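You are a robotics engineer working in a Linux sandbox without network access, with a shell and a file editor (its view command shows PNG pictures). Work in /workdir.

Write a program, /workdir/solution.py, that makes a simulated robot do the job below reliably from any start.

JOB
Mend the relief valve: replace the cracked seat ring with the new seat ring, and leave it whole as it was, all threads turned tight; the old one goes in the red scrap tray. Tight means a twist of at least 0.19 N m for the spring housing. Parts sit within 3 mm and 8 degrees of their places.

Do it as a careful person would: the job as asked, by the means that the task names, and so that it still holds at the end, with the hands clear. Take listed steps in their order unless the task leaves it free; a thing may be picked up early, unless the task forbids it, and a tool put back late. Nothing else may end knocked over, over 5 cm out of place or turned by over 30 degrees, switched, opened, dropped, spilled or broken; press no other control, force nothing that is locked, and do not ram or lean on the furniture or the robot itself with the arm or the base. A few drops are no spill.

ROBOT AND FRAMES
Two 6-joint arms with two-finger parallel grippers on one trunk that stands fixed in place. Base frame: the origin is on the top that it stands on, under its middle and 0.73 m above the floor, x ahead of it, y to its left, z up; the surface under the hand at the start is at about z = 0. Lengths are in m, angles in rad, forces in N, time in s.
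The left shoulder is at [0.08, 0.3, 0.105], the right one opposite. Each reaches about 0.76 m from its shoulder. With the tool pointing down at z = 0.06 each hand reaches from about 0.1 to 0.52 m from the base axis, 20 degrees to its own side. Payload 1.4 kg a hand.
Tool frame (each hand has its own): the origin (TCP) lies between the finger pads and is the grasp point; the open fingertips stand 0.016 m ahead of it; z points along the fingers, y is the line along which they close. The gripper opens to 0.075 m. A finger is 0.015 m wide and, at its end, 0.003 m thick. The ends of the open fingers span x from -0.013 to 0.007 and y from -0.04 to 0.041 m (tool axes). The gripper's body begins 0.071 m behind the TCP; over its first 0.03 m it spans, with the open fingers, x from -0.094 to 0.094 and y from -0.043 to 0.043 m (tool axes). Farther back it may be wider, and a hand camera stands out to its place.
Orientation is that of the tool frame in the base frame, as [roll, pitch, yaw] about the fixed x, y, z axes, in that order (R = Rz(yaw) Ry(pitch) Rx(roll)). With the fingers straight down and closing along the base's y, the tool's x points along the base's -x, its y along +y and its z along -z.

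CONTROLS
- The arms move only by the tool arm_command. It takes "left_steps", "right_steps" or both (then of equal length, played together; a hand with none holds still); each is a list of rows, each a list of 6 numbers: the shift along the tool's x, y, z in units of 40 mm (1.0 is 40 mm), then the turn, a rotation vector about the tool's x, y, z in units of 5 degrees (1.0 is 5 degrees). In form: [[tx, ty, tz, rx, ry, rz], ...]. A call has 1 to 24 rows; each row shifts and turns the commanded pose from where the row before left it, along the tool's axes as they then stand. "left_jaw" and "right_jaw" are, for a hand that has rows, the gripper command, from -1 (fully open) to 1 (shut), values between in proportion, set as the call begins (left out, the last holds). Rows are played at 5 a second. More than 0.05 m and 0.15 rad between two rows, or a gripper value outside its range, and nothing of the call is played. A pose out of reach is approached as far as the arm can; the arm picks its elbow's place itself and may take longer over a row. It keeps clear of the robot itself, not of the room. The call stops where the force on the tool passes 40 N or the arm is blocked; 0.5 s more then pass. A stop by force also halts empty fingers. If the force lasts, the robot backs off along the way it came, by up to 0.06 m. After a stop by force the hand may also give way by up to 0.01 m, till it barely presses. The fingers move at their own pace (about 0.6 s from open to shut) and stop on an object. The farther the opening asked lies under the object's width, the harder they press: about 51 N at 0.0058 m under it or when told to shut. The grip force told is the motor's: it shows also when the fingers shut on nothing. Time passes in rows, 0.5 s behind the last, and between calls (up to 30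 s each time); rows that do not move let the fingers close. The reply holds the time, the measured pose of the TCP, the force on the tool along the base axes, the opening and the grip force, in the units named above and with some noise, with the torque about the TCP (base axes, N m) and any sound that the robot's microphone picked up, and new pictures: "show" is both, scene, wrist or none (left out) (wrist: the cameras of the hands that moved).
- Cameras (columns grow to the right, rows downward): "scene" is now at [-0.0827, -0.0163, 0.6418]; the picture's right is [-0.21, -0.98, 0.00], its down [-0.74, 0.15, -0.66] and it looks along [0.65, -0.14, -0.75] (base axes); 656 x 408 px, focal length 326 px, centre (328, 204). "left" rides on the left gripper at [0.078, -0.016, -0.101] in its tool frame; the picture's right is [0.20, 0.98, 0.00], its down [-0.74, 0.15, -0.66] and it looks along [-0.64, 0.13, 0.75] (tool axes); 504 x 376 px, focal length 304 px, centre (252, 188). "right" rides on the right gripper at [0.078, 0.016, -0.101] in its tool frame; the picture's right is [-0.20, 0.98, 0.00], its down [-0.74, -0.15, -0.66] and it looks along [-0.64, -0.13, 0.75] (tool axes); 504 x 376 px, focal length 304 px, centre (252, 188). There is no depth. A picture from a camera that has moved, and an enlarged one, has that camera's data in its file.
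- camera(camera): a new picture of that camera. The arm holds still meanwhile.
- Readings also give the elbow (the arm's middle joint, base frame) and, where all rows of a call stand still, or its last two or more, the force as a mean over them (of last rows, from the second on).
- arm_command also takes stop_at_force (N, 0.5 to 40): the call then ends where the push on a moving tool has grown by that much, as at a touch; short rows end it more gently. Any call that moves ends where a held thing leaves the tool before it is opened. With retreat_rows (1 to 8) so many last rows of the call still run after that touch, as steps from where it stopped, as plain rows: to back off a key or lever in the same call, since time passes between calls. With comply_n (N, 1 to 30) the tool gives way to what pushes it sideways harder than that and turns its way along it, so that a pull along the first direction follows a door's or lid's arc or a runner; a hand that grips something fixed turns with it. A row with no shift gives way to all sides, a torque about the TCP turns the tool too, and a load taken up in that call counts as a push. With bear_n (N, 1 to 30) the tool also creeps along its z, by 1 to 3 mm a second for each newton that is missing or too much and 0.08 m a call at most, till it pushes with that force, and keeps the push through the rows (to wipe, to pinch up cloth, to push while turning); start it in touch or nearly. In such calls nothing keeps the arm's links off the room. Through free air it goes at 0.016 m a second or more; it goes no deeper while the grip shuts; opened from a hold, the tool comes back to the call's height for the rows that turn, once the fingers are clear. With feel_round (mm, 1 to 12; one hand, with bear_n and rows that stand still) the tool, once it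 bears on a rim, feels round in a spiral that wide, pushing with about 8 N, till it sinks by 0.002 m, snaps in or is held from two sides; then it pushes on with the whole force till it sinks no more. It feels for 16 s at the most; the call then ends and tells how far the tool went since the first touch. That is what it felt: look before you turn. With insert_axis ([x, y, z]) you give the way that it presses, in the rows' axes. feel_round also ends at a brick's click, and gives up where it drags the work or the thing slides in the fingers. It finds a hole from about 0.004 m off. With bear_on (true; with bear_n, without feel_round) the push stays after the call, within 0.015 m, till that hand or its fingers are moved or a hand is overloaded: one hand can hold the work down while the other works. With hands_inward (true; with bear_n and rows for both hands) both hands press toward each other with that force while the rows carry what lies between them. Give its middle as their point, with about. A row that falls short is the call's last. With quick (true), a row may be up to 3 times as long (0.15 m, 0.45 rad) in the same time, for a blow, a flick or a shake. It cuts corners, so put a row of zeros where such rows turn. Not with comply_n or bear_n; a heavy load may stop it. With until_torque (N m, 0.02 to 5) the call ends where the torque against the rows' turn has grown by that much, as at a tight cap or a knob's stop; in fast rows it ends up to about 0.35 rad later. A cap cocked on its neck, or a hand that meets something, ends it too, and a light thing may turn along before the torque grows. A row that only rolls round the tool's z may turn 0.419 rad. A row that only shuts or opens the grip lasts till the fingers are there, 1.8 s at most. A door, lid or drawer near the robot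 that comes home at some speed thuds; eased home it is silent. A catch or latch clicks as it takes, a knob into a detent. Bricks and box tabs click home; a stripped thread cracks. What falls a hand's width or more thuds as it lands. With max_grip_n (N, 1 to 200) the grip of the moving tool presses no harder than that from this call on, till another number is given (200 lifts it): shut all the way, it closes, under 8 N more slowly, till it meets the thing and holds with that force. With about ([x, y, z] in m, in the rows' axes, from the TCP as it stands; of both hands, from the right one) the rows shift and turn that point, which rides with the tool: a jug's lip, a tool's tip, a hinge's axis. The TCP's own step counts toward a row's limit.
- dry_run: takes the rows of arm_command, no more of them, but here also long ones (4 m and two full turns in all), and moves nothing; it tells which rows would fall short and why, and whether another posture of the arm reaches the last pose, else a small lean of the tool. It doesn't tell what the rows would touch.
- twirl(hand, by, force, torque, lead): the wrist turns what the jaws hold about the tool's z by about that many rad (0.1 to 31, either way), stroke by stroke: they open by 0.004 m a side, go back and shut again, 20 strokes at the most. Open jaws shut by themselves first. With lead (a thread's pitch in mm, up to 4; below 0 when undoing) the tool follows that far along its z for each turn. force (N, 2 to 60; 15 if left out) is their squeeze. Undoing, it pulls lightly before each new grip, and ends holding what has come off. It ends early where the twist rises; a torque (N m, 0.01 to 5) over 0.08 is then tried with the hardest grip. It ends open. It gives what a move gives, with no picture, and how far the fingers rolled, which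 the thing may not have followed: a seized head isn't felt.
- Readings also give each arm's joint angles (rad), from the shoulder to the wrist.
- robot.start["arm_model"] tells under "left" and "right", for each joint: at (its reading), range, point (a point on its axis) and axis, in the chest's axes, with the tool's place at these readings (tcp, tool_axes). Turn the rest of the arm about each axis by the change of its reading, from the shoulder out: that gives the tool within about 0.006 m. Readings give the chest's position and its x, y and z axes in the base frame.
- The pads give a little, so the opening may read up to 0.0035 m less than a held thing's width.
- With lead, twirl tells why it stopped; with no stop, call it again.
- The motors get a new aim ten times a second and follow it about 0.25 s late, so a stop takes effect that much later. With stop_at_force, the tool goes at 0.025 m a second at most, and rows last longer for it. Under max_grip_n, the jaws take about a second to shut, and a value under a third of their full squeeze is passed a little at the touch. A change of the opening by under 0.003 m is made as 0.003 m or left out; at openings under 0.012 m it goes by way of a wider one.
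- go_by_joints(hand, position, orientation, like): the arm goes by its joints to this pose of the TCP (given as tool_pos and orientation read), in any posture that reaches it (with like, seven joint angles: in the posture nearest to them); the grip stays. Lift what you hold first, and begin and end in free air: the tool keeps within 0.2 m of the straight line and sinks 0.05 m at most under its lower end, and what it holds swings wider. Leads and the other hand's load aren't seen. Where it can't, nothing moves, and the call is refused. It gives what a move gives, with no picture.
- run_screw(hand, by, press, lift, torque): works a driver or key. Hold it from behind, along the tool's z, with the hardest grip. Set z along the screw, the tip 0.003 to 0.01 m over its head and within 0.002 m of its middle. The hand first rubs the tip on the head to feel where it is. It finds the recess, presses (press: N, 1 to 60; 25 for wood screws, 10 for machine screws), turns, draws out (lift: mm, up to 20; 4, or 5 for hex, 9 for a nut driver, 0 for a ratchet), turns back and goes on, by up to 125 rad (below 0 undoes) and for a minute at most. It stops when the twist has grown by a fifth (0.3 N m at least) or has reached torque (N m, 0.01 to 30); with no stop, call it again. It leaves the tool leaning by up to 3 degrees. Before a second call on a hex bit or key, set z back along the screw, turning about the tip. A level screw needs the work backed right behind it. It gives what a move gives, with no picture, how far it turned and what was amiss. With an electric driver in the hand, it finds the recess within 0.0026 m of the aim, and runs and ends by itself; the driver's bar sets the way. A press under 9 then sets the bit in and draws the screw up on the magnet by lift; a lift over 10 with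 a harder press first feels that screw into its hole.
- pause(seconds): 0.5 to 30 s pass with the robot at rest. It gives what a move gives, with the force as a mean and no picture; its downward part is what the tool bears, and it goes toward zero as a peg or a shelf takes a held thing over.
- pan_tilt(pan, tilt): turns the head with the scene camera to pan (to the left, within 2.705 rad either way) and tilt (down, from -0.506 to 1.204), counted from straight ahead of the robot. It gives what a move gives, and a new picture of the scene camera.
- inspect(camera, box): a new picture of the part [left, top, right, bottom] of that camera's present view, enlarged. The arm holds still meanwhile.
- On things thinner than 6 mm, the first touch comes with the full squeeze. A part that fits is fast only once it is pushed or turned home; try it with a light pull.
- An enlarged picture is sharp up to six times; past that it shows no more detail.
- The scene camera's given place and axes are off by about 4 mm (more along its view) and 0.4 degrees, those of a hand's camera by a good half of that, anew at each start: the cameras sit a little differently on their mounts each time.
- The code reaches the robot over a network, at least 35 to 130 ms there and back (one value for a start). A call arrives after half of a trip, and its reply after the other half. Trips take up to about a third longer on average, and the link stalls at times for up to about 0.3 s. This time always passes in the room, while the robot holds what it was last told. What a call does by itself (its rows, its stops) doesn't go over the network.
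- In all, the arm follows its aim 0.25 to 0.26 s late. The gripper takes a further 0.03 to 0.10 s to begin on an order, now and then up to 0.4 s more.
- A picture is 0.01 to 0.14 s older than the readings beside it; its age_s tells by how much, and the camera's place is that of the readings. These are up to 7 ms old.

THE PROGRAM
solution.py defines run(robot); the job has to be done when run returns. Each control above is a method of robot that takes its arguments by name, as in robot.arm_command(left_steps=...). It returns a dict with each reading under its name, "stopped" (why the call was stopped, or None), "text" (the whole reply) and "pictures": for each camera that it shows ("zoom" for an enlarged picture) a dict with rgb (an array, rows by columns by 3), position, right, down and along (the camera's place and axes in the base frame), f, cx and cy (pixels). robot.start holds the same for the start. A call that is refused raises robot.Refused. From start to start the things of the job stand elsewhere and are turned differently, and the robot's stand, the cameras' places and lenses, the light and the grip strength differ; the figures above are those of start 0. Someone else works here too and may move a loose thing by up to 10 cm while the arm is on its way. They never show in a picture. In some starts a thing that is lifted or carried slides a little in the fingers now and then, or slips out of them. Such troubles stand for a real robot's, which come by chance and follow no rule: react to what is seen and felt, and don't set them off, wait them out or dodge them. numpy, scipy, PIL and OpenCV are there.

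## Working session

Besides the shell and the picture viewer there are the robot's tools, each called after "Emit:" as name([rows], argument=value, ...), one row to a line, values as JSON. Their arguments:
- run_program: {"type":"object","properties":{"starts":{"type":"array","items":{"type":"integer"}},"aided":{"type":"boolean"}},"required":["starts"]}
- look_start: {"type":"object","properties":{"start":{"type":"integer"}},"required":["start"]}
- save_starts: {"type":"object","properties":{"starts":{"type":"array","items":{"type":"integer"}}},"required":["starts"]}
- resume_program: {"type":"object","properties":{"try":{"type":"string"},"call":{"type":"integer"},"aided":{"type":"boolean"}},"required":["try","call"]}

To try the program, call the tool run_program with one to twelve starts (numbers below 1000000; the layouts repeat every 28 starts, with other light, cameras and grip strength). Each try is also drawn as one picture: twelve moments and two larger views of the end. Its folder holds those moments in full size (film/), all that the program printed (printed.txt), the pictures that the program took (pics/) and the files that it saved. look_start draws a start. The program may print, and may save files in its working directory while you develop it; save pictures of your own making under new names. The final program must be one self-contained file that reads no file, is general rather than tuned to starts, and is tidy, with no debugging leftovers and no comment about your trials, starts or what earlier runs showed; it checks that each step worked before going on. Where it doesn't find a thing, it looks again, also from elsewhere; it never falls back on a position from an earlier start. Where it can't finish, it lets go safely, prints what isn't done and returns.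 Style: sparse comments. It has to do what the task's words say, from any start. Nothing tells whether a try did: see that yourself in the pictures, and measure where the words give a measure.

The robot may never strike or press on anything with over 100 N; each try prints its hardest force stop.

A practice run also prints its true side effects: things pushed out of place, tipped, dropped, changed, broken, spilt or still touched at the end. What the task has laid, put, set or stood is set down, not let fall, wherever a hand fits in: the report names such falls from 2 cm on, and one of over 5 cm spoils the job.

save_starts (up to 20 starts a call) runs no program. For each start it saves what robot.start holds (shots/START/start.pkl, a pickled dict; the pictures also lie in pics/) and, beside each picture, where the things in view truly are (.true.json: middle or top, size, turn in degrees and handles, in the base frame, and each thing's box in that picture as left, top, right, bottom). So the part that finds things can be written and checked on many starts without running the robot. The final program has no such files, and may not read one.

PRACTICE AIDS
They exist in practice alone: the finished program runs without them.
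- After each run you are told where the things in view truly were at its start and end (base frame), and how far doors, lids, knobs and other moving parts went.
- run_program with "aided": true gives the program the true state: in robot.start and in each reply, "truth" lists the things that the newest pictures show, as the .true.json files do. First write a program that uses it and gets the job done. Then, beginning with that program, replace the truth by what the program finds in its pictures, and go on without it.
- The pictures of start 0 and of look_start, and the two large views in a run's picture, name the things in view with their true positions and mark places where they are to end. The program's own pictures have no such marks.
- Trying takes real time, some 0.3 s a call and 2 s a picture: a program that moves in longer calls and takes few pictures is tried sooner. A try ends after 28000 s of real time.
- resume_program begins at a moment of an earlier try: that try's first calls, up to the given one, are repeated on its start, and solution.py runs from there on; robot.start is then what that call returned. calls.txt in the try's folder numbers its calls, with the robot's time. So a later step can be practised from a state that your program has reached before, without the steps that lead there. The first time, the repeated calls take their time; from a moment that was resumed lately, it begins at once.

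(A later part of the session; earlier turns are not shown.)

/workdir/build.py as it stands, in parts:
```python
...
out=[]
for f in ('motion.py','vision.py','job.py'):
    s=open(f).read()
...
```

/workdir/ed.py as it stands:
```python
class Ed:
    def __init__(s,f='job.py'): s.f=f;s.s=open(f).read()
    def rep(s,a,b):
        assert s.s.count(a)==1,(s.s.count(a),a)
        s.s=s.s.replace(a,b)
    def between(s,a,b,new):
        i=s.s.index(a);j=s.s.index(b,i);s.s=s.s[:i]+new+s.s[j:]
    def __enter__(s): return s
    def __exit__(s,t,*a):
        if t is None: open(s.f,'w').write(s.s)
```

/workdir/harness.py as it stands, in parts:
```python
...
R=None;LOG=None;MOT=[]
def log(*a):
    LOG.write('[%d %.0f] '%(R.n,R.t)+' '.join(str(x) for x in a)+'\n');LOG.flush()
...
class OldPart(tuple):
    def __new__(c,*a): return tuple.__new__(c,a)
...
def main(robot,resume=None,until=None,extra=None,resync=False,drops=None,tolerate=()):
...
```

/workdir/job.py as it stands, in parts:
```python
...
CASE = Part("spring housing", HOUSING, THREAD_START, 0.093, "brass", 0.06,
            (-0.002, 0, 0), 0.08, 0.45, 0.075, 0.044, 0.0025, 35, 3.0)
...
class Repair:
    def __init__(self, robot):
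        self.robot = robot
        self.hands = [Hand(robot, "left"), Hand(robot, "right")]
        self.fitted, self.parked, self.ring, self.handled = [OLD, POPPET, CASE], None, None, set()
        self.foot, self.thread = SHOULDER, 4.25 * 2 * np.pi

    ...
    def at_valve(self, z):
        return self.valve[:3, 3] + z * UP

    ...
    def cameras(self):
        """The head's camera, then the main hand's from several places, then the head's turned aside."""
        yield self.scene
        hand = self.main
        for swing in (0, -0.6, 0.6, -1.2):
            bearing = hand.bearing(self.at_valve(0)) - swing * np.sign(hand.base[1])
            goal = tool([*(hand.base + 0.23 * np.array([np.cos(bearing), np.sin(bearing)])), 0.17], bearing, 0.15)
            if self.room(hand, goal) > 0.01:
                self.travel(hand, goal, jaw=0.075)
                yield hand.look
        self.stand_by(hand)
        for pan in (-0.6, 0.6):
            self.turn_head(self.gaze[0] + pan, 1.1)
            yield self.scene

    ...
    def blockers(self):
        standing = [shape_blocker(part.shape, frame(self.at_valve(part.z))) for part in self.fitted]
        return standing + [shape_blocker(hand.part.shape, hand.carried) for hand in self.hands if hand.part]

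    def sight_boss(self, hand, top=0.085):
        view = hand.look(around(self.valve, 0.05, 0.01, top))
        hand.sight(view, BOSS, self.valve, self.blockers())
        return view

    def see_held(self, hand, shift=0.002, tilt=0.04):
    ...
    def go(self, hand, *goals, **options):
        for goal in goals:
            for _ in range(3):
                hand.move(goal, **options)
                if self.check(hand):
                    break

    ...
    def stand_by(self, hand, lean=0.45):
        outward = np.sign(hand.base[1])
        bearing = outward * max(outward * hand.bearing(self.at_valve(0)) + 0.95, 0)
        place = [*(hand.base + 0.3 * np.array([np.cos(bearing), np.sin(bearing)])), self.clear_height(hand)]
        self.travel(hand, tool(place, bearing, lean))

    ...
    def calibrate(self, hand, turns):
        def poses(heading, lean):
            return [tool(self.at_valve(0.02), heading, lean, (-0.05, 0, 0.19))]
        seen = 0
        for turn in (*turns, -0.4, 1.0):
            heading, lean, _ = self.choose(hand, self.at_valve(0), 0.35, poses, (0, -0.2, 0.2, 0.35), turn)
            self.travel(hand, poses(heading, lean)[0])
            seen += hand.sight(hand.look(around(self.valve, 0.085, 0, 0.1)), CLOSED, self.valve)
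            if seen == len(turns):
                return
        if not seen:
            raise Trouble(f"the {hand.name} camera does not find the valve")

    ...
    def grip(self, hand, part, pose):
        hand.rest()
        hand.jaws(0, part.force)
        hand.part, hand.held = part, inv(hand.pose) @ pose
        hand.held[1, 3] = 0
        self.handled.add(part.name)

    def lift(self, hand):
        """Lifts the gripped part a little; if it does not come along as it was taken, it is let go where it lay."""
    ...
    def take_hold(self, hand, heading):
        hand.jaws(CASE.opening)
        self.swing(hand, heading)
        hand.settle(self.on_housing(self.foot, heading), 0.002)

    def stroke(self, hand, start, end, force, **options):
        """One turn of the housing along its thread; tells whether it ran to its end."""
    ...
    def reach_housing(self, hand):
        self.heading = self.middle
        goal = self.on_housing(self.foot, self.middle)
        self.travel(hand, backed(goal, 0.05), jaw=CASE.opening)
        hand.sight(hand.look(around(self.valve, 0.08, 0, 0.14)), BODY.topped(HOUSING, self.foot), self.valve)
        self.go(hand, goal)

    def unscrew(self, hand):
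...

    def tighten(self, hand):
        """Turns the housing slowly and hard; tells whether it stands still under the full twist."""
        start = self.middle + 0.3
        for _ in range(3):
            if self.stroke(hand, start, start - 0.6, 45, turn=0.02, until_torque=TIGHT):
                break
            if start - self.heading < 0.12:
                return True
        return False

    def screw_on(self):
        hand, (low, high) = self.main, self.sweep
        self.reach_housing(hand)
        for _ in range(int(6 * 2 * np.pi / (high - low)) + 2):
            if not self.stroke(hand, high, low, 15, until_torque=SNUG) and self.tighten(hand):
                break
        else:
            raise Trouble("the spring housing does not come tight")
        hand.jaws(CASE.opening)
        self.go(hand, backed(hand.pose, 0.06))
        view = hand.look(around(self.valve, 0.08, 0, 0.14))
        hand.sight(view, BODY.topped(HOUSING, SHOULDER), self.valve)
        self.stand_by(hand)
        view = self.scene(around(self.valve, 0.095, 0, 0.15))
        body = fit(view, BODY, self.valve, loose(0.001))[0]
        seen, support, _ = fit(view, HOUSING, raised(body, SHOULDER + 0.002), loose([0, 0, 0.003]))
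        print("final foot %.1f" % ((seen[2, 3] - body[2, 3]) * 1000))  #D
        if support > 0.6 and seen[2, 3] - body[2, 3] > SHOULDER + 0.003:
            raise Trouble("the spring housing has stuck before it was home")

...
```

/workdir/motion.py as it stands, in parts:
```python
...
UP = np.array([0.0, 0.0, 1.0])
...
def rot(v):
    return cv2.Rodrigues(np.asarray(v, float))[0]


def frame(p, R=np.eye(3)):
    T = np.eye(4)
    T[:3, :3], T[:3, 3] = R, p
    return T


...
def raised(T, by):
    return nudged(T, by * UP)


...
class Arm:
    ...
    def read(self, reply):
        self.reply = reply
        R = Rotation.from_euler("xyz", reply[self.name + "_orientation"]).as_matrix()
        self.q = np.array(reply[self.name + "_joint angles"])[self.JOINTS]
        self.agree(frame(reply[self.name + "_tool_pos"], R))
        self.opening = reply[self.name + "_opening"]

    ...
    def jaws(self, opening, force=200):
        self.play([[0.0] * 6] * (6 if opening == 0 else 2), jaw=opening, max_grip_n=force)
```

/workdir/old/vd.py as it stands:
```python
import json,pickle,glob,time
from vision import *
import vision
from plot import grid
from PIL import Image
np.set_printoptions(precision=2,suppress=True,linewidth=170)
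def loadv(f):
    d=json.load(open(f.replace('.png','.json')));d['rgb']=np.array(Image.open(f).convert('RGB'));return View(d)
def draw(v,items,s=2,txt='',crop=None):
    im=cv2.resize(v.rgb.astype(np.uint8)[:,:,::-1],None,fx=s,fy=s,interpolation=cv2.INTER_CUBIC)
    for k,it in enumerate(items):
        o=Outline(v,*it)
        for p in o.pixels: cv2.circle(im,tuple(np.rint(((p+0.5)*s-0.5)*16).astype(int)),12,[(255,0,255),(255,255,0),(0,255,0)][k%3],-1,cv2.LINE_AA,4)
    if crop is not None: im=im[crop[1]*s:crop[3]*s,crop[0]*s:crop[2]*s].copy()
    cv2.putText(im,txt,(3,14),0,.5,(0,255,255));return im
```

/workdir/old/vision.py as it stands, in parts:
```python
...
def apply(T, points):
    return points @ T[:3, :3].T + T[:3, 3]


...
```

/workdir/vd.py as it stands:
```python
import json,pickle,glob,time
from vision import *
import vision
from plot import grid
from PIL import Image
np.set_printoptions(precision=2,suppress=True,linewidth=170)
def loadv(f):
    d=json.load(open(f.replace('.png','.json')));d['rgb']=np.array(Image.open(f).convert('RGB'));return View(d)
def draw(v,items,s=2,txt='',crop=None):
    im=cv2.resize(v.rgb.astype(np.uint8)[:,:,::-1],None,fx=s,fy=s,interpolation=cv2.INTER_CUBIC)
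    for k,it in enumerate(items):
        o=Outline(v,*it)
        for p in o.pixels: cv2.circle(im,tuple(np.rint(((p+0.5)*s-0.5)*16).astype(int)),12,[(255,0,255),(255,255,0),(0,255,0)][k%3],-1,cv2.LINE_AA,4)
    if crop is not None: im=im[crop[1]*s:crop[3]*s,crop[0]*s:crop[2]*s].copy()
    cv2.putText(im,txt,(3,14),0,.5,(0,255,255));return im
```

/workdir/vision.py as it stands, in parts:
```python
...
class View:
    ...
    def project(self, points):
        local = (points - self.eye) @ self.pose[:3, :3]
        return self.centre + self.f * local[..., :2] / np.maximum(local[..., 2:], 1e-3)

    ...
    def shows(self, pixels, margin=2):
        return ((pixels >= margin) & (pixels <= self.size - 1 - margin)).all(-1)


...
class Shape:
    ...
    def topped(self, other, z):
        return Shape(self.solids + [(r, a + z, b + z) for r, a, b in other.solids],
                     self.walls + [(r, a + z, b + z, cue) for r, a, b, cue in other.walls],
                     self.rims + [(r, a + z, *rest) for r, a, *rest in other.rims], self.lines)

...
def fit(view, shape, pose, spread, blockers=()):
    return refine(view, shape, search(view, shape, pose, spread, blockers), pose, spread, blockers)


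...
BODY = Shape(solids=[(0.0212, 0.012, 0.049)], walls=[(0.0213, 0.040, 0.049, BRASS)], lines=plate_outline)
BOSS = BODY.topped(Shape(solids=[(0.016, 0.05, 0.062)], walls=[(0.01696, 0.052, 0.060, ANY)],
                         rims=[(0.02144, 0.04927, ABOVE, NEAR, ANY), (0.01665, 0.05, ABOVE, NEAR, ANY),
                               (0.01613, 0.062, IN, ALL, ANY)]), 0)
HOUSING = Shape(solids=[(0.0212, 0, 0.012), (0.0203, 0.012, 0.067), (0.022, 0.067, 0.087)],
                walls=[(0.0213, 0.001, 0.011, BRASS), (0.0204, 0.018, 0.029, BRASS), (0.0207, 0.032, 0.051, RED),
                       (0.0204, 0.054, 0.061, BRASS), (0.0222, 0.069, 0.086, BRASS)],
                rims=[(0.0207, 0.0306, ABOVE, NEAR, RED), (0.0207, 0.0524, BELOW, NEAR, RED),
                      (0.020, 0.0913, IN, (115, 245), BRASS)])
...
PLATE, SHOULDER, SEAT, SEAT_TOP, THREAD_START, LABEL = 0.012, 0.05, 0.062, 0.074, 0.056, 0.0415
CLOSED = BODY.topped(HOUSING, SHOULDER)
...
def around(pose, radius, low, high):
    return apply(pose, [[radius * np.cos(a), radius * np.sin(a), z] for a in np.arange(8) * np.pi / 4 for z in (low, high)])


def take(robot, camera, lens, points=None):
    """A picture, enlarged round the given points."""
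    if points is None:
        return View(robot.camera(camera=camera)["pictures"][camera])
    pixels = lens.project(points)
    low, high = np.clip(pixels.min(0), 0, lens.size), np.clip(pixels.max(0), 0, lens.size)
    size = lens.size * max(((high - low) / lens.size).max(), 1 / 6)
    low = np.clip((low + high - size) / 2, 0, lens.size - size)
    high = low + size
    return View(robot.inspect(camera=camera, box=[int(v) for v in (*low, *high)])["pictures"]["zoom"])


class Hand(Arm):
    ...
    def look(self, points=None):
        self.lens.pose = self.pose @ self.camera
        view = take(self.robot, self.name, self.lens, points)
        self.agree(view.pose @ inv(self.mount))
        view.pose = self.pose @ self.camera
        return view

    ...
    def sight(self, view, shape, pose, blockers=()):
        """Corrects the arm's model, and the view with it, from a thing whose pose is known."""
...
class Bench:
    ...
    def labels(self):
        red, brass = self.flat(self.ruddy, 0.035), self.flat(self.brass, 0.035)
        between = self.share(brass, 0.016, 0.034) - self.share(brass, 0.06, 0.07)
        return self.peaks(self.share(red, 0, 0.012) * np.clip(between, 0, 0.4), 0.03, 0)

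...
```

```bash
cd /workdir && cat > t_lab.py <<'E'
import sys,glob,re,pickle,json,numpy as np,cv2
from vision import *
def load(run,k):
    (cam,),pose,spread,seen,n=pickle.load(open(f'runs/{run}/ov/{k:03d}.pkl','rb'))
    calls=[l.split() for l in open(f'runs/{run}/calls.txt')]
    idx=sum(1 for c in calls if c[0].isdigit() and int(c[0])<=n and c[-1]=='inspect')
    f=sorted(glob.glob(f'runs/{run}/pics/*_zoom.png'))[idx-1]
    v=View.__new__(View);v.pose,v.f,v.centre=cam;v.rgb=cv2.imread(f)[:,:,::-1].astype(np.float32);v.size=np.array(v.rgb.shape[1::-1])
    return v,seen,pose
def label(view, pose):
    out = np.column_stack([np.cos(np.radians(range(360))), np.sin(np.radians(range(360))), np.zeros(360)])
    points = 0.0207 * out + np.linspace(-0.007, 0.007, 15)[:, None, None] * UP + LABEL*UP
    ink = cv2.remap(view.rgb[..., 1], view.project(apply(pose,points)).astype(np.float32), None, cv2.INTER_LINEAR)
    eye=apply(inv(pose),view.eye)
    facing = out @ eye > 0.5 * norm(eye[:2])
    return ((ink - ink[:, facing].mean()) * facing).reshape(15,2,180).sum(1)
truth=dict(zip(range(140,152),[0,-40,-20,-27,1,1,-38,-35,1,2,-4,0]))
ims=[]
for s,t in truth.items():
    run=f'048_start{s}';L=open(f'runs/{run}/log.txt').read()
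    ks=[int(k) for k in re.findall(r'fit(\d+) (?:reach_housing|screw_on)\.s',L)]
    cal=[int(k) for k in re.findall(r'fit(\d+) calibrate\.s',L)]
    P=[]
    for k,z in zip(ks,(SHOULDER,THREAD_START,SHOULDER)):
        v,seen,_=load(run,k);P.append(label(v,raised(seen,z)))
    C=sum(label(v,raised(seen,SHOULDER)) for v,seen,_ in (load(run,k) for k in cal))
    out=[]
    for ref in (P[0],C):
      for p in P[1:]:
        c=np.array([(np.roll(ref,k,1)*p).sum() for k in range(180)]);k=c.argmax()
        far=np.abs((np.arange(180)-k+90)%180-90)>10
        out.append('%d (%.2f)'%(k,c[far].max()/c.max()))
    print(s,'true',t+90,out)
    ims.append(np.hstack([np.pad(p/np.abs(p).max(),1) for p in [C]+P]))
cv2.imwrite('tmp/m.png',cv2.resize(np.clip(np.vstack([i[::-1] for i in ims])*160+90,0,255).astype(np.uint8),None,fx=2,fy=4))
E
python t_lab.py
```

```text
140 true 90 ['91 (0.80)', '148 (0.64)', '88 (0.56)', '88 (0.52)']
141 true 50 ['51 (0.46)', '50 (0.56)', '51 (0.41)', '51 (0.51)']
142 true 70 ['127 (0.62)', '129 (0.88)', '68 (0.72)', '69 (0.68)']
143 true 63 ['62 (0.47)', '63 (0.50)', '62 (0.53)', '63 (0.57)']
144 true 91 ['92 (0.71)', '149 (0.86)', '91 (0.52)', '91 (0.56)']
145 true 91 ['91 (0.69)', '148 (0.82)', '93 (0.61)', '93 (0.57)']
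146 true 52 ['52 (0.39)', '51 (0.48)', '50 (0.62)', '50 (0.55)']
147 true 55 ['55 (0.43)', '55 (0.58)', '53 (0.51)', '53 (0.47)']
148 true 91 ['92 (0.60)', '149 (0.85)', '92 (0.54)', '91 (0.57)']
149 true 92 ['92 (0.77)', '149 (0.98)', '92 (0.55)', '93 (0.58)']
150 true 86 ['86 (1.00)', '144 (0.55)', '86 (0.51)', '87 (0.48)']
151 true 90 ['91 (0.74)', '148 (0.64)', '91 (0.55)', '91 (0.51)']
```

View /workdir/tmp/m.png

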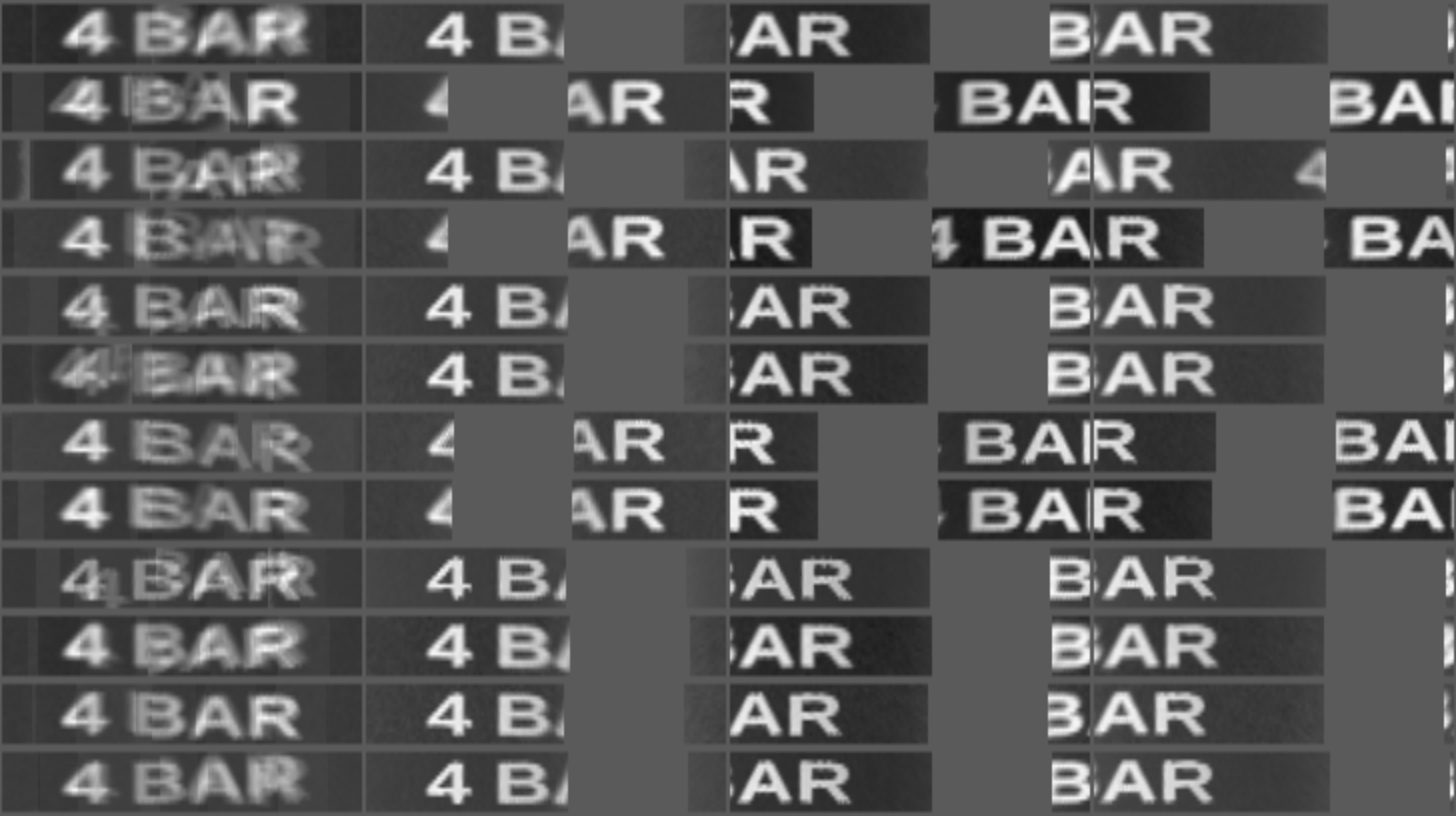

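```bash
cd /workdir && python - <<'E'
from ed import Ed
with Ed('vision.py') as e:
    e.rep('''def take(robot,''','''def label(view, foot):
    """The print on the housing's label by degrees round its axis, as far as it shows. It repeats after half a turn."""
    out = np.array([rot(np.radians(bearing) * UP)[:, 0] for bearing in range(360)])
    points = foot + 0.0207 * out + (LABEL + np.linspace(-0.007, 0.007, 15))[:, None, None] * UP
    ink = cv2.remap(view.rgb[..., 1], view.project(points).astype(np.float32), None, cv2.INTER_LINEAR)
    facing = out @ (view.eye - foot) > 0.5 * norm((view.eye - foot)[:2])
    return ((ink - ink[:, facing].mean()) * facing).reshape(15, 2, 180).sum(1)


def take(robot,''')
with Ed('job.py') as e:
    e.rep('''self.foot, self.thread = SHOULDER, 4.25 * 2 * np.pi''','''self.foot, self.thread, self.labels = SHOULDER, 4.8 * 2 * np.pi, []''')
    e.rep('''    def sight_boss(self, hand, top=0.085):
        view = hand.look(around(self.valve, 0.05, 0.01, top))
        hand.sight(view, BOSS, self.valve, self.blockers())
        return view
''','''    def sight_valve(self, hand):
        """Sights the valve with its housing on; gives the housing's label, or None."""
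        view = hand.look(around(self.valve, 0.085, 0, 0.11))
        if hand.sight(view, BODY.topped(HOUSING, self.foot), self.valve):
            return label(view, self.at_valve(self.foot))

    def sight_boss(self, hand):
        hand.sight(hand.look(around(self.valve, 0.05, 0.01, 0.085)), BOSS, self.valve, self.blockers())
''')
    e.rep('''        seen = 0
        for turn in (*turns, -0.4, 1.0):''','''        before = len(self.labels)
        for turn in (*turns, -0.4, 1.0):''')
    e.rep('''            seen += hand.sight(hand.look(around(self.valve, 0.085, 0, 0.1)), CLOSED, self.valve)
            if seen == len(turns):
                return
        if not seen:
''','''            seen = self.sight_valve(hand)
            if seen is not None:
                self.labels.append(seen)
            if len(self.labels) == before + len(turns):
                return
        if len(self.labels) == before:
''')
    e.rep('''        hand.sight(hand.look(around(self.valve, 0.08, 0, 0.14)), BODY.topped(HOUSING, self.foot), self.valve)
        self.go(hand, goal)
''','''        seen = self.sight_valve(hand)
        self.go(hand, goal)
        return seen
''')
    e.rep('''    def tighten(self, hand):''','''    def line_up(self, hand):
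        """Turns the loose housing backward till its label faces as it did; from there the thread runs whole turns."""
        low, high = self.sweep
        for _ in range(5):
            seen = self.reach_housing(hand)
            if seen is None:
                return
            short = np.radians(max(range(-6, 174), key=lambda k: (np.roll(seen, k, 1) * sum(self.labels)).sum()))
            print("label short %.0f" % np.degrees(short))  #D
            if short < 0.07:
                return
            self.stroke(hand, max(low, self.middle - short / 2), min(high, self.middle + short / 2 - 0.03), CASE.force)
            hand.jaws(CASE.opening)

    def tighten(self, hand):''')
    e.rep('''        hand, (low, high) = self.main, self.sweep
        self.reach_housing(hand)
''','''        hand, (low, high) = self.main, self.sweep
        self.line_up(hand)
''')
    e.rep('''        view = hand.look(around(self.valve, 0.08, 0, 0.14))
        hand.sight(view, BODY.topped(HOUSING, SHOULDER), self.valve)
        self.stand_by(hand)
''','''        self.stand_by(hand)
''')
E
grep -n "sight_boss(" job.py | head -3; python -c "import job"
```

```text
165:    def sight_boss(self, hand):
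457:            self.sight_boss(hand)
470:        self.sight_boss(hand)
```

Emit:
run_program(starts=[168,169,170,171,174,177])

```text
start 168: the program ran to its end; ended at 397 s after 285 calls; force stops 0; side effects: none; picture: runs/049_start168/film.png
truly, at the start (base frame, m): spring housing middle [0.33, -0.02, 0.097], turned -90.0 degrees; scrap top [0.259, -0.209, 0.004], turned -99.0 degrees; small parts board middle [0.34, 0.2, 0.015], turned -90.0 degrees; red scrap tray middle [0.259, -0.209, 0.018], turned -99.0 degrees; hex key set middle [0.54, 0.4, 0.014], turned -80.0 degrees; spring clamp middle [0.369, 0.5, 0.012], turned -20.0 degrees; ear defenders middle [0.42, -0.51, 0.041], turned -78.0 degrees; relief valve leaflet middle [0.572, -0.092, 0.133], turned -87.0 degrees; air silencer middle [0.35, 0.705, 0.044], turned -90.0 degrees
truly, at the end (base frame, m): spring housing middle [0.33, -0.02, 0.103], turned 180.0 degrees; cracked seat ring middle [0.261, -0.208, 0.01], turned -111.0 degrees; scrap top [0.259, -0.209, 0.004], turned -99.0 degrees; small parts board middle [0.34, 0.2, 0.015], turned -90.0 degrees; ear defenders middle [0.42, -0.51, 0.041], turned -78.0 degrees; red scrap tray middle [0.259, -0.209, 0.018], turned -99.0 degrees; spring clamp middle [0.369, 0.5, 0.012], turned -20.0 degrees; hex key set middle [0.54, 0.4, 0.014], turned -80.0 degrees; relief valve leaflet middle [0.572, -0.092, 0.133], turned -87.0 degrees
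motion.Trouble: the right arm was stopped: stopped in row 11 (right hand): the held thing left the tool; the commanded pose is now the measured one

start 169: the program ran to its end; ended at 425 s after 294 calls; force stops 0; side effects: none; picture: runs/049_start169/film.png
truly, at the start (base frame, m): new seat ring middle [0.235, 0.106, 0.006], turned 126.0 degrees; spring housing middle [0.33, 0.18, 0.097], turned -90.0 degrees; scrap top [0.329, -0.14, 0.004], turned -97.0 degrees; ear defenders middle [0.42, -0.31, 0.041], turned -78.0 degrees; small parts board middle [0.34, 0.4, 0.015], turned -90.0 degrees; red scrap tray middle [0.329, -0.14, 0.018], turned -97.0 degrees; relief valve leaflet middle [0.56, 0.105, 0.133], turned -101.0 degrees; hex key set middle [0.54, 0.6, 0.014], turned -80.0 degrees; spring clamp middle [0.369, 0.7, 0.012], turned -20.0 degrees
truly, at the end (base frame, m): spring housing middle [0.33, 0.18, 0.103], turned 160.0 degrees; cracked seat ring middle [0.334, -0.141, 0.01], turned -125.0 degrees; scrap top [0.33, -0.14, 0.004], turned -97.0 degrees; ear defenders middle [0.42, -0.31, 0.041], turned -78.0 degrees; small parts board middle [0.34, 0.4, 0.015], turned -90.0 degrees; red scrap tray middle [0.33, -0.14, 0.018], turned -97.0 degrees; spring clamp middle [0.369, 0.7, 0.012], turned -20.0 degrees; hex key set middle [0.54, 0.6, 0.014], turned -80.0 degrees; relief valve leaflet middle [0.56, 0.105, 0.133], turned -101.0 degrees
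motion.Trouble: the left arm was stopped: stopped in row 14 (left hand): the held thing left the tool; the commanded pose is now the measured one

start 170: the program ran to its end; ended at 424 s after 283 calls; force stops 0; side effects: none; picture: runs/049_start170/film.png
truly, at the start (base frame, m): new seat ring middle [0.237, -0.038, 0.006], turned -57.0 degrees; spring housing middle [0.33, -0.02, 0.097], turned -90.0 degrees; scrap top [0.356, -0.222, 0.004], turned -104.0 degrees; red scrap tray middle [0.356, -0.222, 0.018], turned -104.0 degrees; small parts board middle [0.34, 0.2, 0.015], turned -90.0 degrees; hex key set middle [0.54, 0.4, 0.014], turned -80.0 degrees; spring clamp middle [0.369, 0.5, 0.012], turned -20.0 degrees; ear defenders middle [0.42, -0.51, 0.041], turned -78.0 degrees; relief valve leaflet middle [0.592, -0.131, 0.133], turned -91.0 degrees
truly, at the end (base frame, m): spring housing middle [0.33, -0.02, 0.103], turned 171.0 degrees; cracked seat ring middle [0.358, -0.23, 0.01], turned -122.0 degrees; scrap top [0.356, -0.222, 0.004], turned -104.0 degrees; small parts board middle [0.34, 0.2, 0.015], turned -90.0 degrees; red scrap tray middle [0.356, -0.222, 0.018], turned -104.0 degrees; ear defenders middle [0.42, -0.51, 0.041], turned -78.0 degrees; spring clamp middle [0.369, 0.5, 0.012], turned -20.0 degrees; hex key set middle [0.54, 0.4, 0.014], turned -80.0 degrees; relief valve leaflet middle [0.592, -0.131, 0.133], turned -91.0 degrees
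motion.Trouble: the right arm was stopped: stopped in row 13 (right hand): the held thing left the tool; the commanded pose is now the measured one

start 171: the program ran to its end; ended at 439 s after 288 calls; force stops 0; side effects: none; picture: runs/049_start171/film.png
truly, at the start (base frame, m): new seat ring middle [0.262, 0.027, 0.006], turned 68.0 degrees; spring housing middle [0.33, 0.18, 0.097], turned -90.0 degrees; scrap top [0.372, -0.132, 0.004], turned -67.0 degrees; ear defenders middle [0.42, -0.31, 0.041], turned -78.0 degrees; small parts board middle [0.34, 0.4, 0.015], turned -90.0 degrees; red scrap tray middle [0.372, -0.132, 0.018], turned -67.0 degrees; relief valve leaflet middle [0.604, 0.085, 0.133], turned -85.0 degrees; hex key set middle [0.54, 0.6, 0.014], turned -80.0 degrees; spring clamp middle [0.369, 0.7, 0.012], turned -20.0 degrees
truly, at the end (base frame, m): valve poppet middle [0.33, 0.18, 0.101], turned -88.0 degrees; spring plate middle [0.33, 0.18, 0.086], turned -88.0 degrees; spring housing middle [0.33, 0.18, 0.103], turned 165.0 degrees; cracked seat ring middle [0.372, -0.13, 0.01], turned -122.0 degrees; scrap top [0.374, -0.134, 0.004], turned -67.0 degrees; ear defenders middle [0.42, -0.31, 0.041], turned -78.0 degrees; small parts board middle [0.34, 0.4, 0.015], turned -90.0 degrees; red scrap tray middle [0.374, -0.134, 0.018], turned -67.0 degrees; spring clamp middle [0.369, 0.7, 0.012], turned -20.0 degrees; hex key set middle [0.54, 0.6, 0.014], turned -80.0 degrees
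motion.Trouble: the left arm was stopped: stopped in row 13 (left hand): the held thing left the tool; the commanded pose is now the measured one

start 174: the program ran to its end; ended at 444 s after 310 calls; force stops 0; side effects: none; picture: runs/049_start174/film.png
truly, at the start (base frame, m): new seat ring middle [0.227, 0.238, 0.006], turned -133.0 degrees; spring housing middle [0.33, 0.18, 0.097], turned -90.0 degrees; scrap top [0.343, -0.117, 0.004], turned -64.0 degrees; ear defenders middle [0.42, -0.31, 0.041], turned -78.0 degrees; small parts board middle [0.34, 0.4, 0.015], turned -90.0 degrees; red scrap tray middle [0.343, -0.117, 0.018], turned -64.0 degrees; relief valve leaflet middle [0.592, 0.071, 0.133], turned -99.0 degrees; hex key set middle [0.54, 0.6, 0.014], turned -80.0 degrees; spring clamp middle [0.369, 0.7, 0.012], turned -20.0 degrees
truly, at the end (base frame, m): valve poppet middle [0.33, 0.179, 0.101], turned -90.0 degrees; spring housing middle [0.33, 0.18, 0.103], turned 174.0 degrees; cracked seat ring middle [0.345, -0.115, 0.01], turned -121.0 degrees; scrap top [0.343, -0.117, 0.004], turned -64.0 degrees; ear defenders middle [0.42, -0.31, 0.041], turned -78.0 degrees; small parts board middle [0.34, 0.4, 0.015], turned -90.0 degrees; red scrap tray middle [0.343, -0.117, 0.018], turned -64.0 degrees; spring clamp middle [0.369, 0.7, 0.012], turned -20.0 degrees; hex key set middle [0.54, 0.6, 0.014], turned -80.0 degrees; relief valve leaflet middle [0.592, 0.071, 0.133], turned -99.0 degrees
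motion.Trouble: the left arm was stopped: stopped in row 13 (left hand): the held thing left the tool; the commanded pose is now the measured one

start 177: the program ran to its end; ended at 632 s after 354 calls; force stops 0; side effects: none; picture: runs/049_start177/film.png
truly, at the start (base frame, m): new seat ring middle [0.447, 0.033, 0.006], turned 123.0 degrees; spring housing middle [0.33, -0.02, 0.097], turned -90.0 degrees; scrap top [0.244, -0.226, 0.004], turned -127.0 degrees; small parts board middle [0.34, 0.2, 0.015], turned -90.0 degrees; red scrap tray middle [0.244, -0.226, 0.018], turned -127.0 degrees; hex key set middle [0.54, 0.4, 0.014], turned -80.0 degrees; spring clamp middle [0.369, 0.5, 0.012], turned -20.0 degrees; ear defenders middle [0.42, -0.51, 0.041], turned -78.0 degrees; relief valve leaflet middle [0.591, -0.034, 0.133], turned -86.0 degrees; air silencer middle [0.35, 0.705, 0.044], turned -90.0 degrees; wheel valve middle [0.261, 0.713, 0.045], turned -98.0 degrees
truly, at the end (base frame, m): spring housing middle [0.33, -0.02, 0.097], turned -161.0 degrees; cracked seat ring middle [0.244, -0.227, 0.01], turned -137.0 degrees; scrap top [0.244, -0.226, 0.004], turned -127.0 degrees; small parts board middle [0.34, 0.2, 0.015], turned -90.0 degrees; ear defenders middle [0.42, -0.51, 0.041], turned -78.0 degrees; red scrap tray middle [0.244, -0.226, 0.018], turned -127.0 degrees; spring clamp middle [0.369, 0.5, 0.012], turned -20.0 degrees; hex key set middle [0.54, 0.4, 0.014], turned -80.0 degrees; relief valve leaflet middle [0.591, -0.034, 0.133], turned -86.0 degrees
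```

```bash
cd /workdir && for s in 168 169 171 177; do echo "## $s"; sed -n '/== screw_on/,$p' runs/049_start$s/log.txt | grep -v '^ ' | cut -c1-150 | head -22; done; sed -n '/== remove_housing/,/== remove_poppet/p' runs/049_start168/log.txt | cut -c1-150 | head -22
```

```text
## 168
[268 373] == screw_on
[271 375]   fit096 sight_valve.s sup 0.96 [ 1.1  0.9 -1.1  2.8 -0.5 -1.1]
[272 376] label short 81
[276 386]   STOP arm_command stopped in row 11 (right hand): the held thing left the tool; the commanded pose is now the measured one
[276 386] Traceback (most recent call last):
motion.Trouble: the right arm was stopped: stopped in row 11 (right hand): the held thing left the tool; the commanded pose is now the measured one

[276 386] == give_up
[277 387]   STOP arm_command stopped in row 1 (right hand): the held thing left the tool; the commanded pose is now the measured one
[285 396] left offsets [-10.     2.03  -2.17 -22.4  -44.85 -54.76] shift [-6.12  3.51  0.62]
[285 396] right offsets [ 11.05  14.03 -12.67  -4.24  46.33  -2.04] shift [-6.84  5.16  1.38]
[285 396] end
## 169
[277 402] == screw_on
[280 404]   fit081 sight_valve.s sup 0.92 [ 0.8  0.3 -0.2  0.4 -2.9  0.1]
[281 405] label short 109
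[285 415]   STOP arm_command stopped in row 14 (left hand): the held thing left the tool; the commanded pose is now the measured one
[285 415] Traceback (most recent call last):
motion.Trouble: the left arm was stopped: stopped in row 14 (left hand): the held thing left the tool; the commanded pose is now the measured one

[285 415] == give_up
[294 425] left offsets [ -8.96   8.09  -2.37   4.58  -7.58 -55.23] shift [-5.06 -0.87  0.78]
[294 425] right offsets [  5.16   0.77  -2.69 -43.82 -28.65  26.82] shift [-9.61 -6.2  -1.26]
[294 425] end
## 171
[271 414] == screw_on
[274 416]   fit078 sight_valve.s sup 0.95 [ 1.2  0.8  0.5  0.7 -3.7  1.5]
[275 418] label short 104
[279 428]   STOP arm_command stopped in row 13 (left hand): the held thing left the tool; the commanded pose is now the measured one
[279 428] Traceback (most recent call last):
motion.Trouble: the left arm was stopped: stopped in row 13 (left hand): the held thing left the tool; the commanded pose is now the measured one

[279 428] == give_up
[288 439] left offsets [ -9.77  12.47   4.88  51.13 -18.61 -10.73] shift [15.25 10.93 -0.1 ]
[288 439] right offsets [ -1.16  13.14   7.76 -14.55   3.1  -23.58] shift [1.23 7.99 1.09]
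[288 439] end
## 177
[260 385] == screw_on
[263 386]   fit091 sight_valve.s sup 0.96 [ 1.1 -0.1 -0.9  2.7 -2.6 -0.2]
[264 388] label short 71
[268 396] stroke 0.16 -> 1.38 (1.37) Mz -0.17 op 40.6
[272 400]   fit092 sight_valve.s sup 0.96 [-0.3 -0.8 -1.1 -1.6  0.7 -0.5]
[273 401] label short 68
[277 410] stroke 0.19 -> 1.35 (1.34) Mz -0.15 op 41.2
[281 414]   fit093 sight_valve.s sup 0.97 [ 0.7  0.3  0.4  0.4 -2.2  0.2]
[282 415] label short 68
[286 423] stroke 0.19 -> 1.36 (1.34) Mz -0.17 op 40.9
[290 427]   fit094 sight_valve.s sup 0.97 [ 0.1 -0.  -0.1 -0.2 -0.7 -0.1]
[291 429] label short 68
[295 437] stroke 0.19 -> 1.35 (1.34) Mz -0.1 op 40.9
[299 441]   fit095 sight_valve.s sup 0.97 [-0.2  0.2 -0.2  1.4  1.5 -1.8]
[300 442] label short 68
[305 452] stroke 0.19 -> 1.35 (1.34) Mz -0.14 op 40.6
[310 467] stroke 2.23 -> -0.61 (-0.62) Mz 0.04 op 43.5
[314 484] stroke 2.23 -> -0.62 (-0.62) Mz 0.11 op 44.7
[318 502] stroke 2.23 -> -0.61 (-0.62) Mz 0.08 op 44.1
[322 521] stroke 2.23 -> -0.62 (-0.62) Mz 0.1 op 44.4
[326 538] stroke 2.23 -> -0.61 (-0.62) Mz 0.09 op 44.7
[330 556] stroke 2.23 -> -0.61 (-0.62) Mz 0.05 op 43.5
[25 28] == remove_housing
[27 29]   fit013 sight_valve.s sup 0.97 [-0.4  1.2  0.8  3.1 -1.1  0.7]
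[32 42] stroke -0.65 -> 2.20 (2.20) Mz -0.13 op 44.3
[36 56] stroke -0.65 -> 2.21 (2.20) Mz -0.04 op 43.5
[40 70] stroke -0.65 -> 2.20 (2.20) Mz -0.1 op 44.8
[44 83] stroke -0.65 -> 2.20 (2.20) Mz -0.05 op 43.5
[48 97] stroke -0.65 -> 2.20 (2.20) Mz -0.07 op 44.6
[52 111] stroke -0.65 -> 2.20 (2.20) Mz -0.08 op 44.0
[56 125] stroke -0.65 -> 2.20 (2.20) Mz -0.04 op 44.3
[60 139] stroke -0.65 -> 2.20 (2.20) Mz -0.07 op 44.6
[64 153] stroke -0.65 -> 2.20 (2.20) Mz -0.03 op 43.5
[68 166] stroke -0.65 -> 2.20 (2.20) Mz -0.04 op 44.8
[72 179] stroke -0.65 -> 1.01 (1.01) Mz -0.09 op 43.7
[77 184]   fit014 see_held sup 0.84 [ 0.3 -0.3  0.8  7.6  2.7  0. ]
[77 184] held [31.73  0.37 69.24] axis [-0.43 -0.   -0.9 ] op 44.6
[79 186]   fit015 see_held sup 0.89 [ 0.4 -0.5 -0.2  0.  -0.5 -0. ]
[79 186] held [31.7   0.45 69.06] axis [-0.43 -0.   -0.9 ] op 44.6
[79 186] lift risen 13.6 slid [-0.02  0.09 -0.18 -1.26 -1.63  0.37] op 44.6
[83 190]   fit016 see_held sup 0.85 [ 0.6 -0.7 -0.4 -0.6  1.6 -0. ]
[83 190] held [31.73  0.59 69.  ] axis [-0.43 -0.01 -0.9 ] op 44.6
[83 190] choose [ 0.19 -0.02  0.  ] swing 0.00 lean 0.44 merit 3.0
[83 190] choose [0.18 0.02 0.  ] swing 0.00 lean 0.44 merit 3.0
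```

```bash
cd /workdir && python - <<'E'
import pickle,numpy as np
np.set_printoptions(precision=2,suppress=True,linewidth=190)
for run,a,b in (('049_start177',262,279),('049_start168',270,279)):
  M=pickle.load(open(f'runs/{run}/mot.pkl','rb'))
  for m in M:
    if a<=m['n']<=b: print(m['n'],m['h'],(m['pose'][:3,3]*1e3).round(1),'hd %.2f'%np.arctan2(-m['pose'][0,1],m['pose'][1,1]),'aim-q',((m['aims'][0]-m['q'])*1e3).round(0),'op %.1f'%(m['op']*1e3),m['grip'],'F',m['F'],'M',m['M'])
E
grep -l "spring housing slipped" runs/0[34]*/log.txt
```

```text
262 right [323.  -40.  180.7] hd 0.78 aim-q [  4. -17.  19. -16. -10.   4.] op 74.5 0.1 F [6.1, 4.3, 4.7] M [-0.09, 0.09, 0.04]
264 right [337.7 -26.2 134.7] hd 0.78 aim-q [ -3.  13.   7. -11.  -9.  -9.] op 74.5 0.0 F [0.4, 2.8, 4.0] M [-0.09, 0.04, -0.11]
265 right [337.5 -26.6 134.4] hd 0.78 aim-q [ -3.  13.   6. -12. -10.  -5.] op 74.5 0.0 F [-0.1, 0.5, 1.9] M [-0.05, 0.03, -0.1]
266 right [337.4 -23.8 134.4] hd 0.16 aim-q [  2.  11. -11.   9.   3.   5.] op 74.5 0.1 F [-1.9, -4.2, -3.2] M [0.09, 0.01, 0.1]
267 right [336.9 -24.6 134.5] hd 0.16 aim-q [ 1. 10. -8.  3. -1.  1.] op 44.1 31.4 F [-0.5, -1.3, 0.3] M [0.03, 0.04, 0.02]
268 right [343.4 -10.2 134.8] hd 1.38 aim-q [-15.   3. -13.  72.  13. -17.] op 40.6 27.8 F [-0.6, 4.1, 0.2] M [-0.01, -0.31, -0.17]
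269 right [337.4 -19.9 132.9] hd 1.37 aim-q [ -9.  -0.  -4.  15.  11. -13.] op 74.5 0.0 F [-3.4, -1.5, -1.2] M [0.1, 0.0, -0.01]
270 right [337.  -18.8 176.5] hd 1.38 aim-q [ -2.  12. -20.  20.   3.   0.] op 74.5 0.2 F [-4.4, -3.0, -3.8] M [0.05, -0.05, 0.02]
271 right [322.6 -39.6 178. ] hd 0.78 aim-q [  6. -15.   6.  -5.  12.   4.] op 74.5 0.1 F [5.0, 4.7, 4.6] M [-0.1, 0.05, 0.09]
273 right [337.5 -25.7 132.5] hd 0.78 aim-q [-3. 12. -0. -3.  9. -5.] op 74.5 0.1 F [-1.1, -0.4, 3.4] M [-0.03, 0.14, -0.04]
274 right [337.5 -25.8 132.5] hd 0.78 aim-q [-3. 12. -1. -3.  8. -5.] op 74.5 0.1 F [-0.4, -0.3, 1.3] M [-0.03, 0.07, 0.0]
275 right [337.7 -23.3 133.9] hd 0.19 aim-q [  2.   9. -10.  12.   4.   8.] op 74.5 0.0 F [-2.8, -5.4, -2.8] M [0.08, -0.02, 0.07]
276 right [338.2 -23.9 134. ] hd 0.18 aim-q [ 2.  4. -3.  4. -2.  4.] op 44.1 31.3 F [-0.4, -1.7, 0.5] M [0.02, 0.04, -0.01]
277 right [344.2 -10.6 133.7] hd 1.35 aim-q [-12.  -1. -12.  72.  15. -15.] op 41.2 28.6 F [-2.5, 2.9, 0.3] M [-0.06, -0.27, -0.15]
278 right [338.4 -22.  132.1] hd 1.35 aim-q [-3. -1. -6. 13. 12. -6.] op 75.1 0.1 F [-1.6, -0.9, -2.3] M [0.12, 0.02, 0.0]
279 right [337.2 -20.9 180.1] hd 1.35 aim-q [-4. 10. -2.  3.  1.  1.] op 75.1 0.0 F [-3.6, -4.8, -4.5] M [0.09, -0.08, 0.02]
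270 right [315.7 -35.3 177.5] hd 0.80 aim-q [ -5. -19.  10.   9. -11.  -5.] op 75.1 0.0 F [3.9, 5.3, 3.8] M [-0.02, 0.0, -0.06]
272 right [328.2 -18.5 133.3] hd 0.81 aim-q [ -3.   9.   7.  -9. -12.   4.] op 75.1 0.0 F [-0.3, -0.7, 1.7] M [-0.1, 0.05, 0.05]
273 right [328.6 -19.  132.9] hd 0.81 aim-q [ -1.   8.   8. -10. -10.   5.] op 75.1 0.1 F [0.0, 0.0, 0.7] M [-0.06, 0.02, 0.0]
274 right [329.9 -18.2 133.8] hd 0.10 aim-q [  5.  10. -12.  14.   9.   9.] op 75.1 0.0 F [0.9, -0.4, 1.3] M [0.04, 0.09, 0.06]
275 right [329.5 -16.7 133.6] hd 0.09 aim-q [  2.   8. -11.  15.   9.  -0.] op 44.6 30.7 F [-2.0, -4.1, 0.3] M [0.25, -0.03, 0.04]
276 right [332.5  18.  145.5] hd 1.54 aim-q [0. 0. 0. 0. 0. 0.] op 0.0 39.7 F [-0.8, -0.3, -0.4] M [0.13, -0.04, 0.03]
277 right [332.3  17.  145.2] hd 1.54 aim-q [0. 0. 0. 0. 0. 0.] op 0.0 39.1 F [-1.6, -0.2, -1.1] M [0.15, -0.01, 0.06]
278 right [331.6  18.1 145.5] hd 1.54 aim-q [-2.  0. -0.  2.  3.  1.] op 75.1 0.0 F [-1.2, -0.5, -0.2] M [0.04, -0.01, 0.01]
279 right [330.8  17.  177.7] hd 1.54 aim-q [  1.  15. -16.   9.   1.   2.] op 75.1 0.2 F [-6.7, -4.5, -5.5] M [0.06, -0.06, -0.03]
runs/034_start0/log.txt
runs/034_start2/log.txt
runs/038_start28/log.txt
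runs/041_start12/log.txt
```

```bash
cd /workdir && for r in 034_start0 041_start12; do echo "## $r"; grep -v "  fit\|choose" runs/$r/log.txt | grep -B6 -A14 -m1 "spring housing slipped" | cut -c1-150; done; grep -c "lift risen" runs/03[68]*/log.txt runs/04[18]*/log.txt | grep -v ":5$" | head -20
cat > solution.py <<'E'
import sys; sys.path.insert(0,'/workdir')
import harness,job
def extra(J,R,log):
    h=J.main;J.thread=0.0
    J.reach_housing(h);J.take_hold(h,J.middle)
    J.grip(h,job.CASE,job.frame(J.at_valve(J.foot)))
    log('LIFT',J.lift(h),R.last['right_ft_force'])
def run(robot): harness.main(robot,resume=('049_start177','fit_housing'),until='',extra=extra)
E
```

```text
## 034_start0
[64 152] stroke -0.61 -> 2.20 (2.19) Mz -0.05 op 44.7
[68 164] stroke -0.61 -> 0.89 (0.90) Mz -0.12 op 44.4
[73 170] held [32.49  0.52 69.09] axis [-0.42 -0.   -0.91] op 43.8
[75 172] held [32.51  0.66 69.06] axis [-0.42 -0.01 -0.91] op 43.8
[75 172] lift risen 10.7 slid [ 0.02  0.14 -0.03 -2.64  0.3   0.34] op 43.8
[76 174]   STOP arm_command stopped in row 3 (right hand): the held thing left the tool; the commanded pose is now the measured one
[77 175] the spring housing slipped out of the fingers
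[92 193] held [30.74  0.31 71.69] axis [-0.42 -0.   -0.91] op 43.5
[94 195] held [29.56  0.36 72.23] axis [-0.4  -0.   -0.92] op 43.5
[94 195] lift risen 8.2 slid [ -1.19   0.05   0.54   0.08 -17.94   0.19] op 43.5
[95 196]   STOP arm_command stopped in row 3 (right hand): the held thing left the tool; the commanded pose is now the measured one
[96 198] the spring housing slipped out of the fingers
[109 214] held [32.43  0.89 72.47] axis [-0.42 -0.01 -0.91] op 43.8
[111 216] held [31.98  0.94 72.57] axis [-0.42 -0.01 -0.91] op 43.8
[111 216] lift risen 8.7 slid [-0.45  0.05  0.11 -1.61 -8.36  0.38] op 43.8
[115 220] held [32.04  1.01 72.73] axis [-0.42 -0.01 -0.91] op 43.8
[119 225] held [32.27  1.07 73.64] axis [-0.43 -0.02 -0.9 ] op 43.8
[127 236] == remove_poppet
[218 321] held [-1.77  0.18  7.9 ] axis [-0.57 -0.   -0.82] op 27.0
[220 322] held [-1.74  0.14  7.72] axis [-0.56 -0.   -0.83] op 27.0
[220 322] lift risen 5.5 slid [ 0.03 -0.05 -0.17  0.01 -6.45  0.01] op 27.0
## 041_start12
[64 155] stroke -0.61 -> 2.24 (2.24) Mz -0.03 op 44.0
[68 166] stroke -0.61 -> 0.44 (0.45) Mz -0.13 op 44.7
[73 172] held [30.68  0.43 69.55] axis [-0.42 -0.   -0.91] op 43.6
[75 174] held [30.68  0.44 69.53] axis [-0.42 -0.   -0.91] op 43.6
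[75 174] lift risen 11.8 slid [ 0.    0.01 -0.02 -0.07  0.24 -0.67] op 43.6
[76 176]   STOP arm_command stopped in row 3 (right hand): the held thing left the tool; the commanded pose is now the measured one
[77 177] the spring housing slipped out of the fingers
[91 195] held [29.92 -0.26 71.76] axis [-0.42  0.01 -0.91] op 43.3
[93 196] held [28.88 -0.17 72.26] axis [-0.4   0.01 -0.92] op 43.3
[93 196] lift risen 9.7 slid [ -1.04   0.1    0.49  -0.77 -16.57  -0.1 ] op 43.3
[97 201] held [29.75  0.15 76.92] axis [-0.39  0.   -0.92] op 43.3
[101 205] held [29.81  0.17 77.44] axis [-0.39 -0.   -0.92] op 43.3
[109 216] == remove_poppet
[121 229] held [-1.2  -0.46  7.5 ] axis [-0.55 -0.   -0.84] op 27.1
[123 231] held [-1.35 -0.54  7.51] axis [-0.54 -0.   -0.84] op 27.1
[123 231] lift risen 10.4 slid [-0.15 -0.08  0.01  1.22 -4.92 -0.6 ] op 27.1
[126 237] == scrap_old_ring
[143 254] held [ 1.73  0.03 18.68] axis [-0.29  0.   -0.96] op 23.8
[145 256] held [ 1.44 -0.   19.04] axis [-0.28  0.   -0.96] op 23.8
[145 256] lift risen 10.8 slid [-0.29 -0.04  0.36  0.67 -5.44 -0.81] op 23.8
[146 257] DROP ['scrap_old_ring', 'cracked seat ring', 0.04540208175648175] at [336.54 -21.91 123.15]
runs/036_start7/log.txt:4
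runs/036_start9/log.txt:4
runs/038_start28/log.txt:1
runs/038_start57/log.txt:6
runs/038_start89/log.txt:6
runs/041_start0/log.txt:6
runs/041_start1/log.txt:6
runs/041_start10/log.txt:6
runs/041_start11/log.txt:6
runs/041_start12/log.txt:6
runs/041_start13/log.txt:6
runs/041_start3/log.txt:6
```

Emit:
resume_program(try="049_start177", call=260)

```text
start 177: the program ran to its end; ended at 395 s after 11 calls; force stops 0; side effects: rf bonnet is still touched; picture: runs/050_start177/film.png
truly, at the start (base frame, m): new seat ring middle [0.447, 0.033, 0.006], turned 123.0 degrees; spring housing middle [0.33, -0.02, 0.097], turned -90.0 degrees; scrap top [0.244, -0.226, 0.004], turned -127.0 degrees; small parts board middle [0.34, 0.2, 0.015], turned -90.0 degrees; red scrap tray middle [0.244, -0.226, 0.018], turned -127.0 degrees; hex key set middle [0.54, 0.4, 0.014], turned -80.0 degrees; spring clamp middle [0.369, 0.5, 0.012], turned -20.0 degrees; ear defenders middle [0.42, -0.51, 0.041], turned -78.0 degrees; relief valve leaflet middle [0.591, -0.034, 0.133], turned -86.0 degrees; air silencer middle [0.35, 0.705, 0.044], turned -90.0 degrees; wheel valve middle [0.261, 0.713, 0.045], turned -98.0 degrees
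truly, at the end (base frame, m): spring housing middle [0.33, -0.02, 0.114], turned -161.0 degrees; cracked seat ring middle [0.244, -0.227, 0.01], turned -137.0 degrees; scrap top [0.244, -0.226, 0.004], turned -127.0 degrees; small parts board middle [0.34, 0.2, 0.015], turned -90.0 degrees; spring clamp middle [0.369, 0.5, 0.012], turned -20.0 degrees; red scrap tray middle [0.244, -0.226, 0.018], turned -127.0 degrees; relief valve leaflet middle [0.591, -0.034, 0.133], turned -86.0 degrees; hex key set middle [0.54, 0.4, 0.014], turned -80.0 degrees
KeyError: 'right_ft_force'
```

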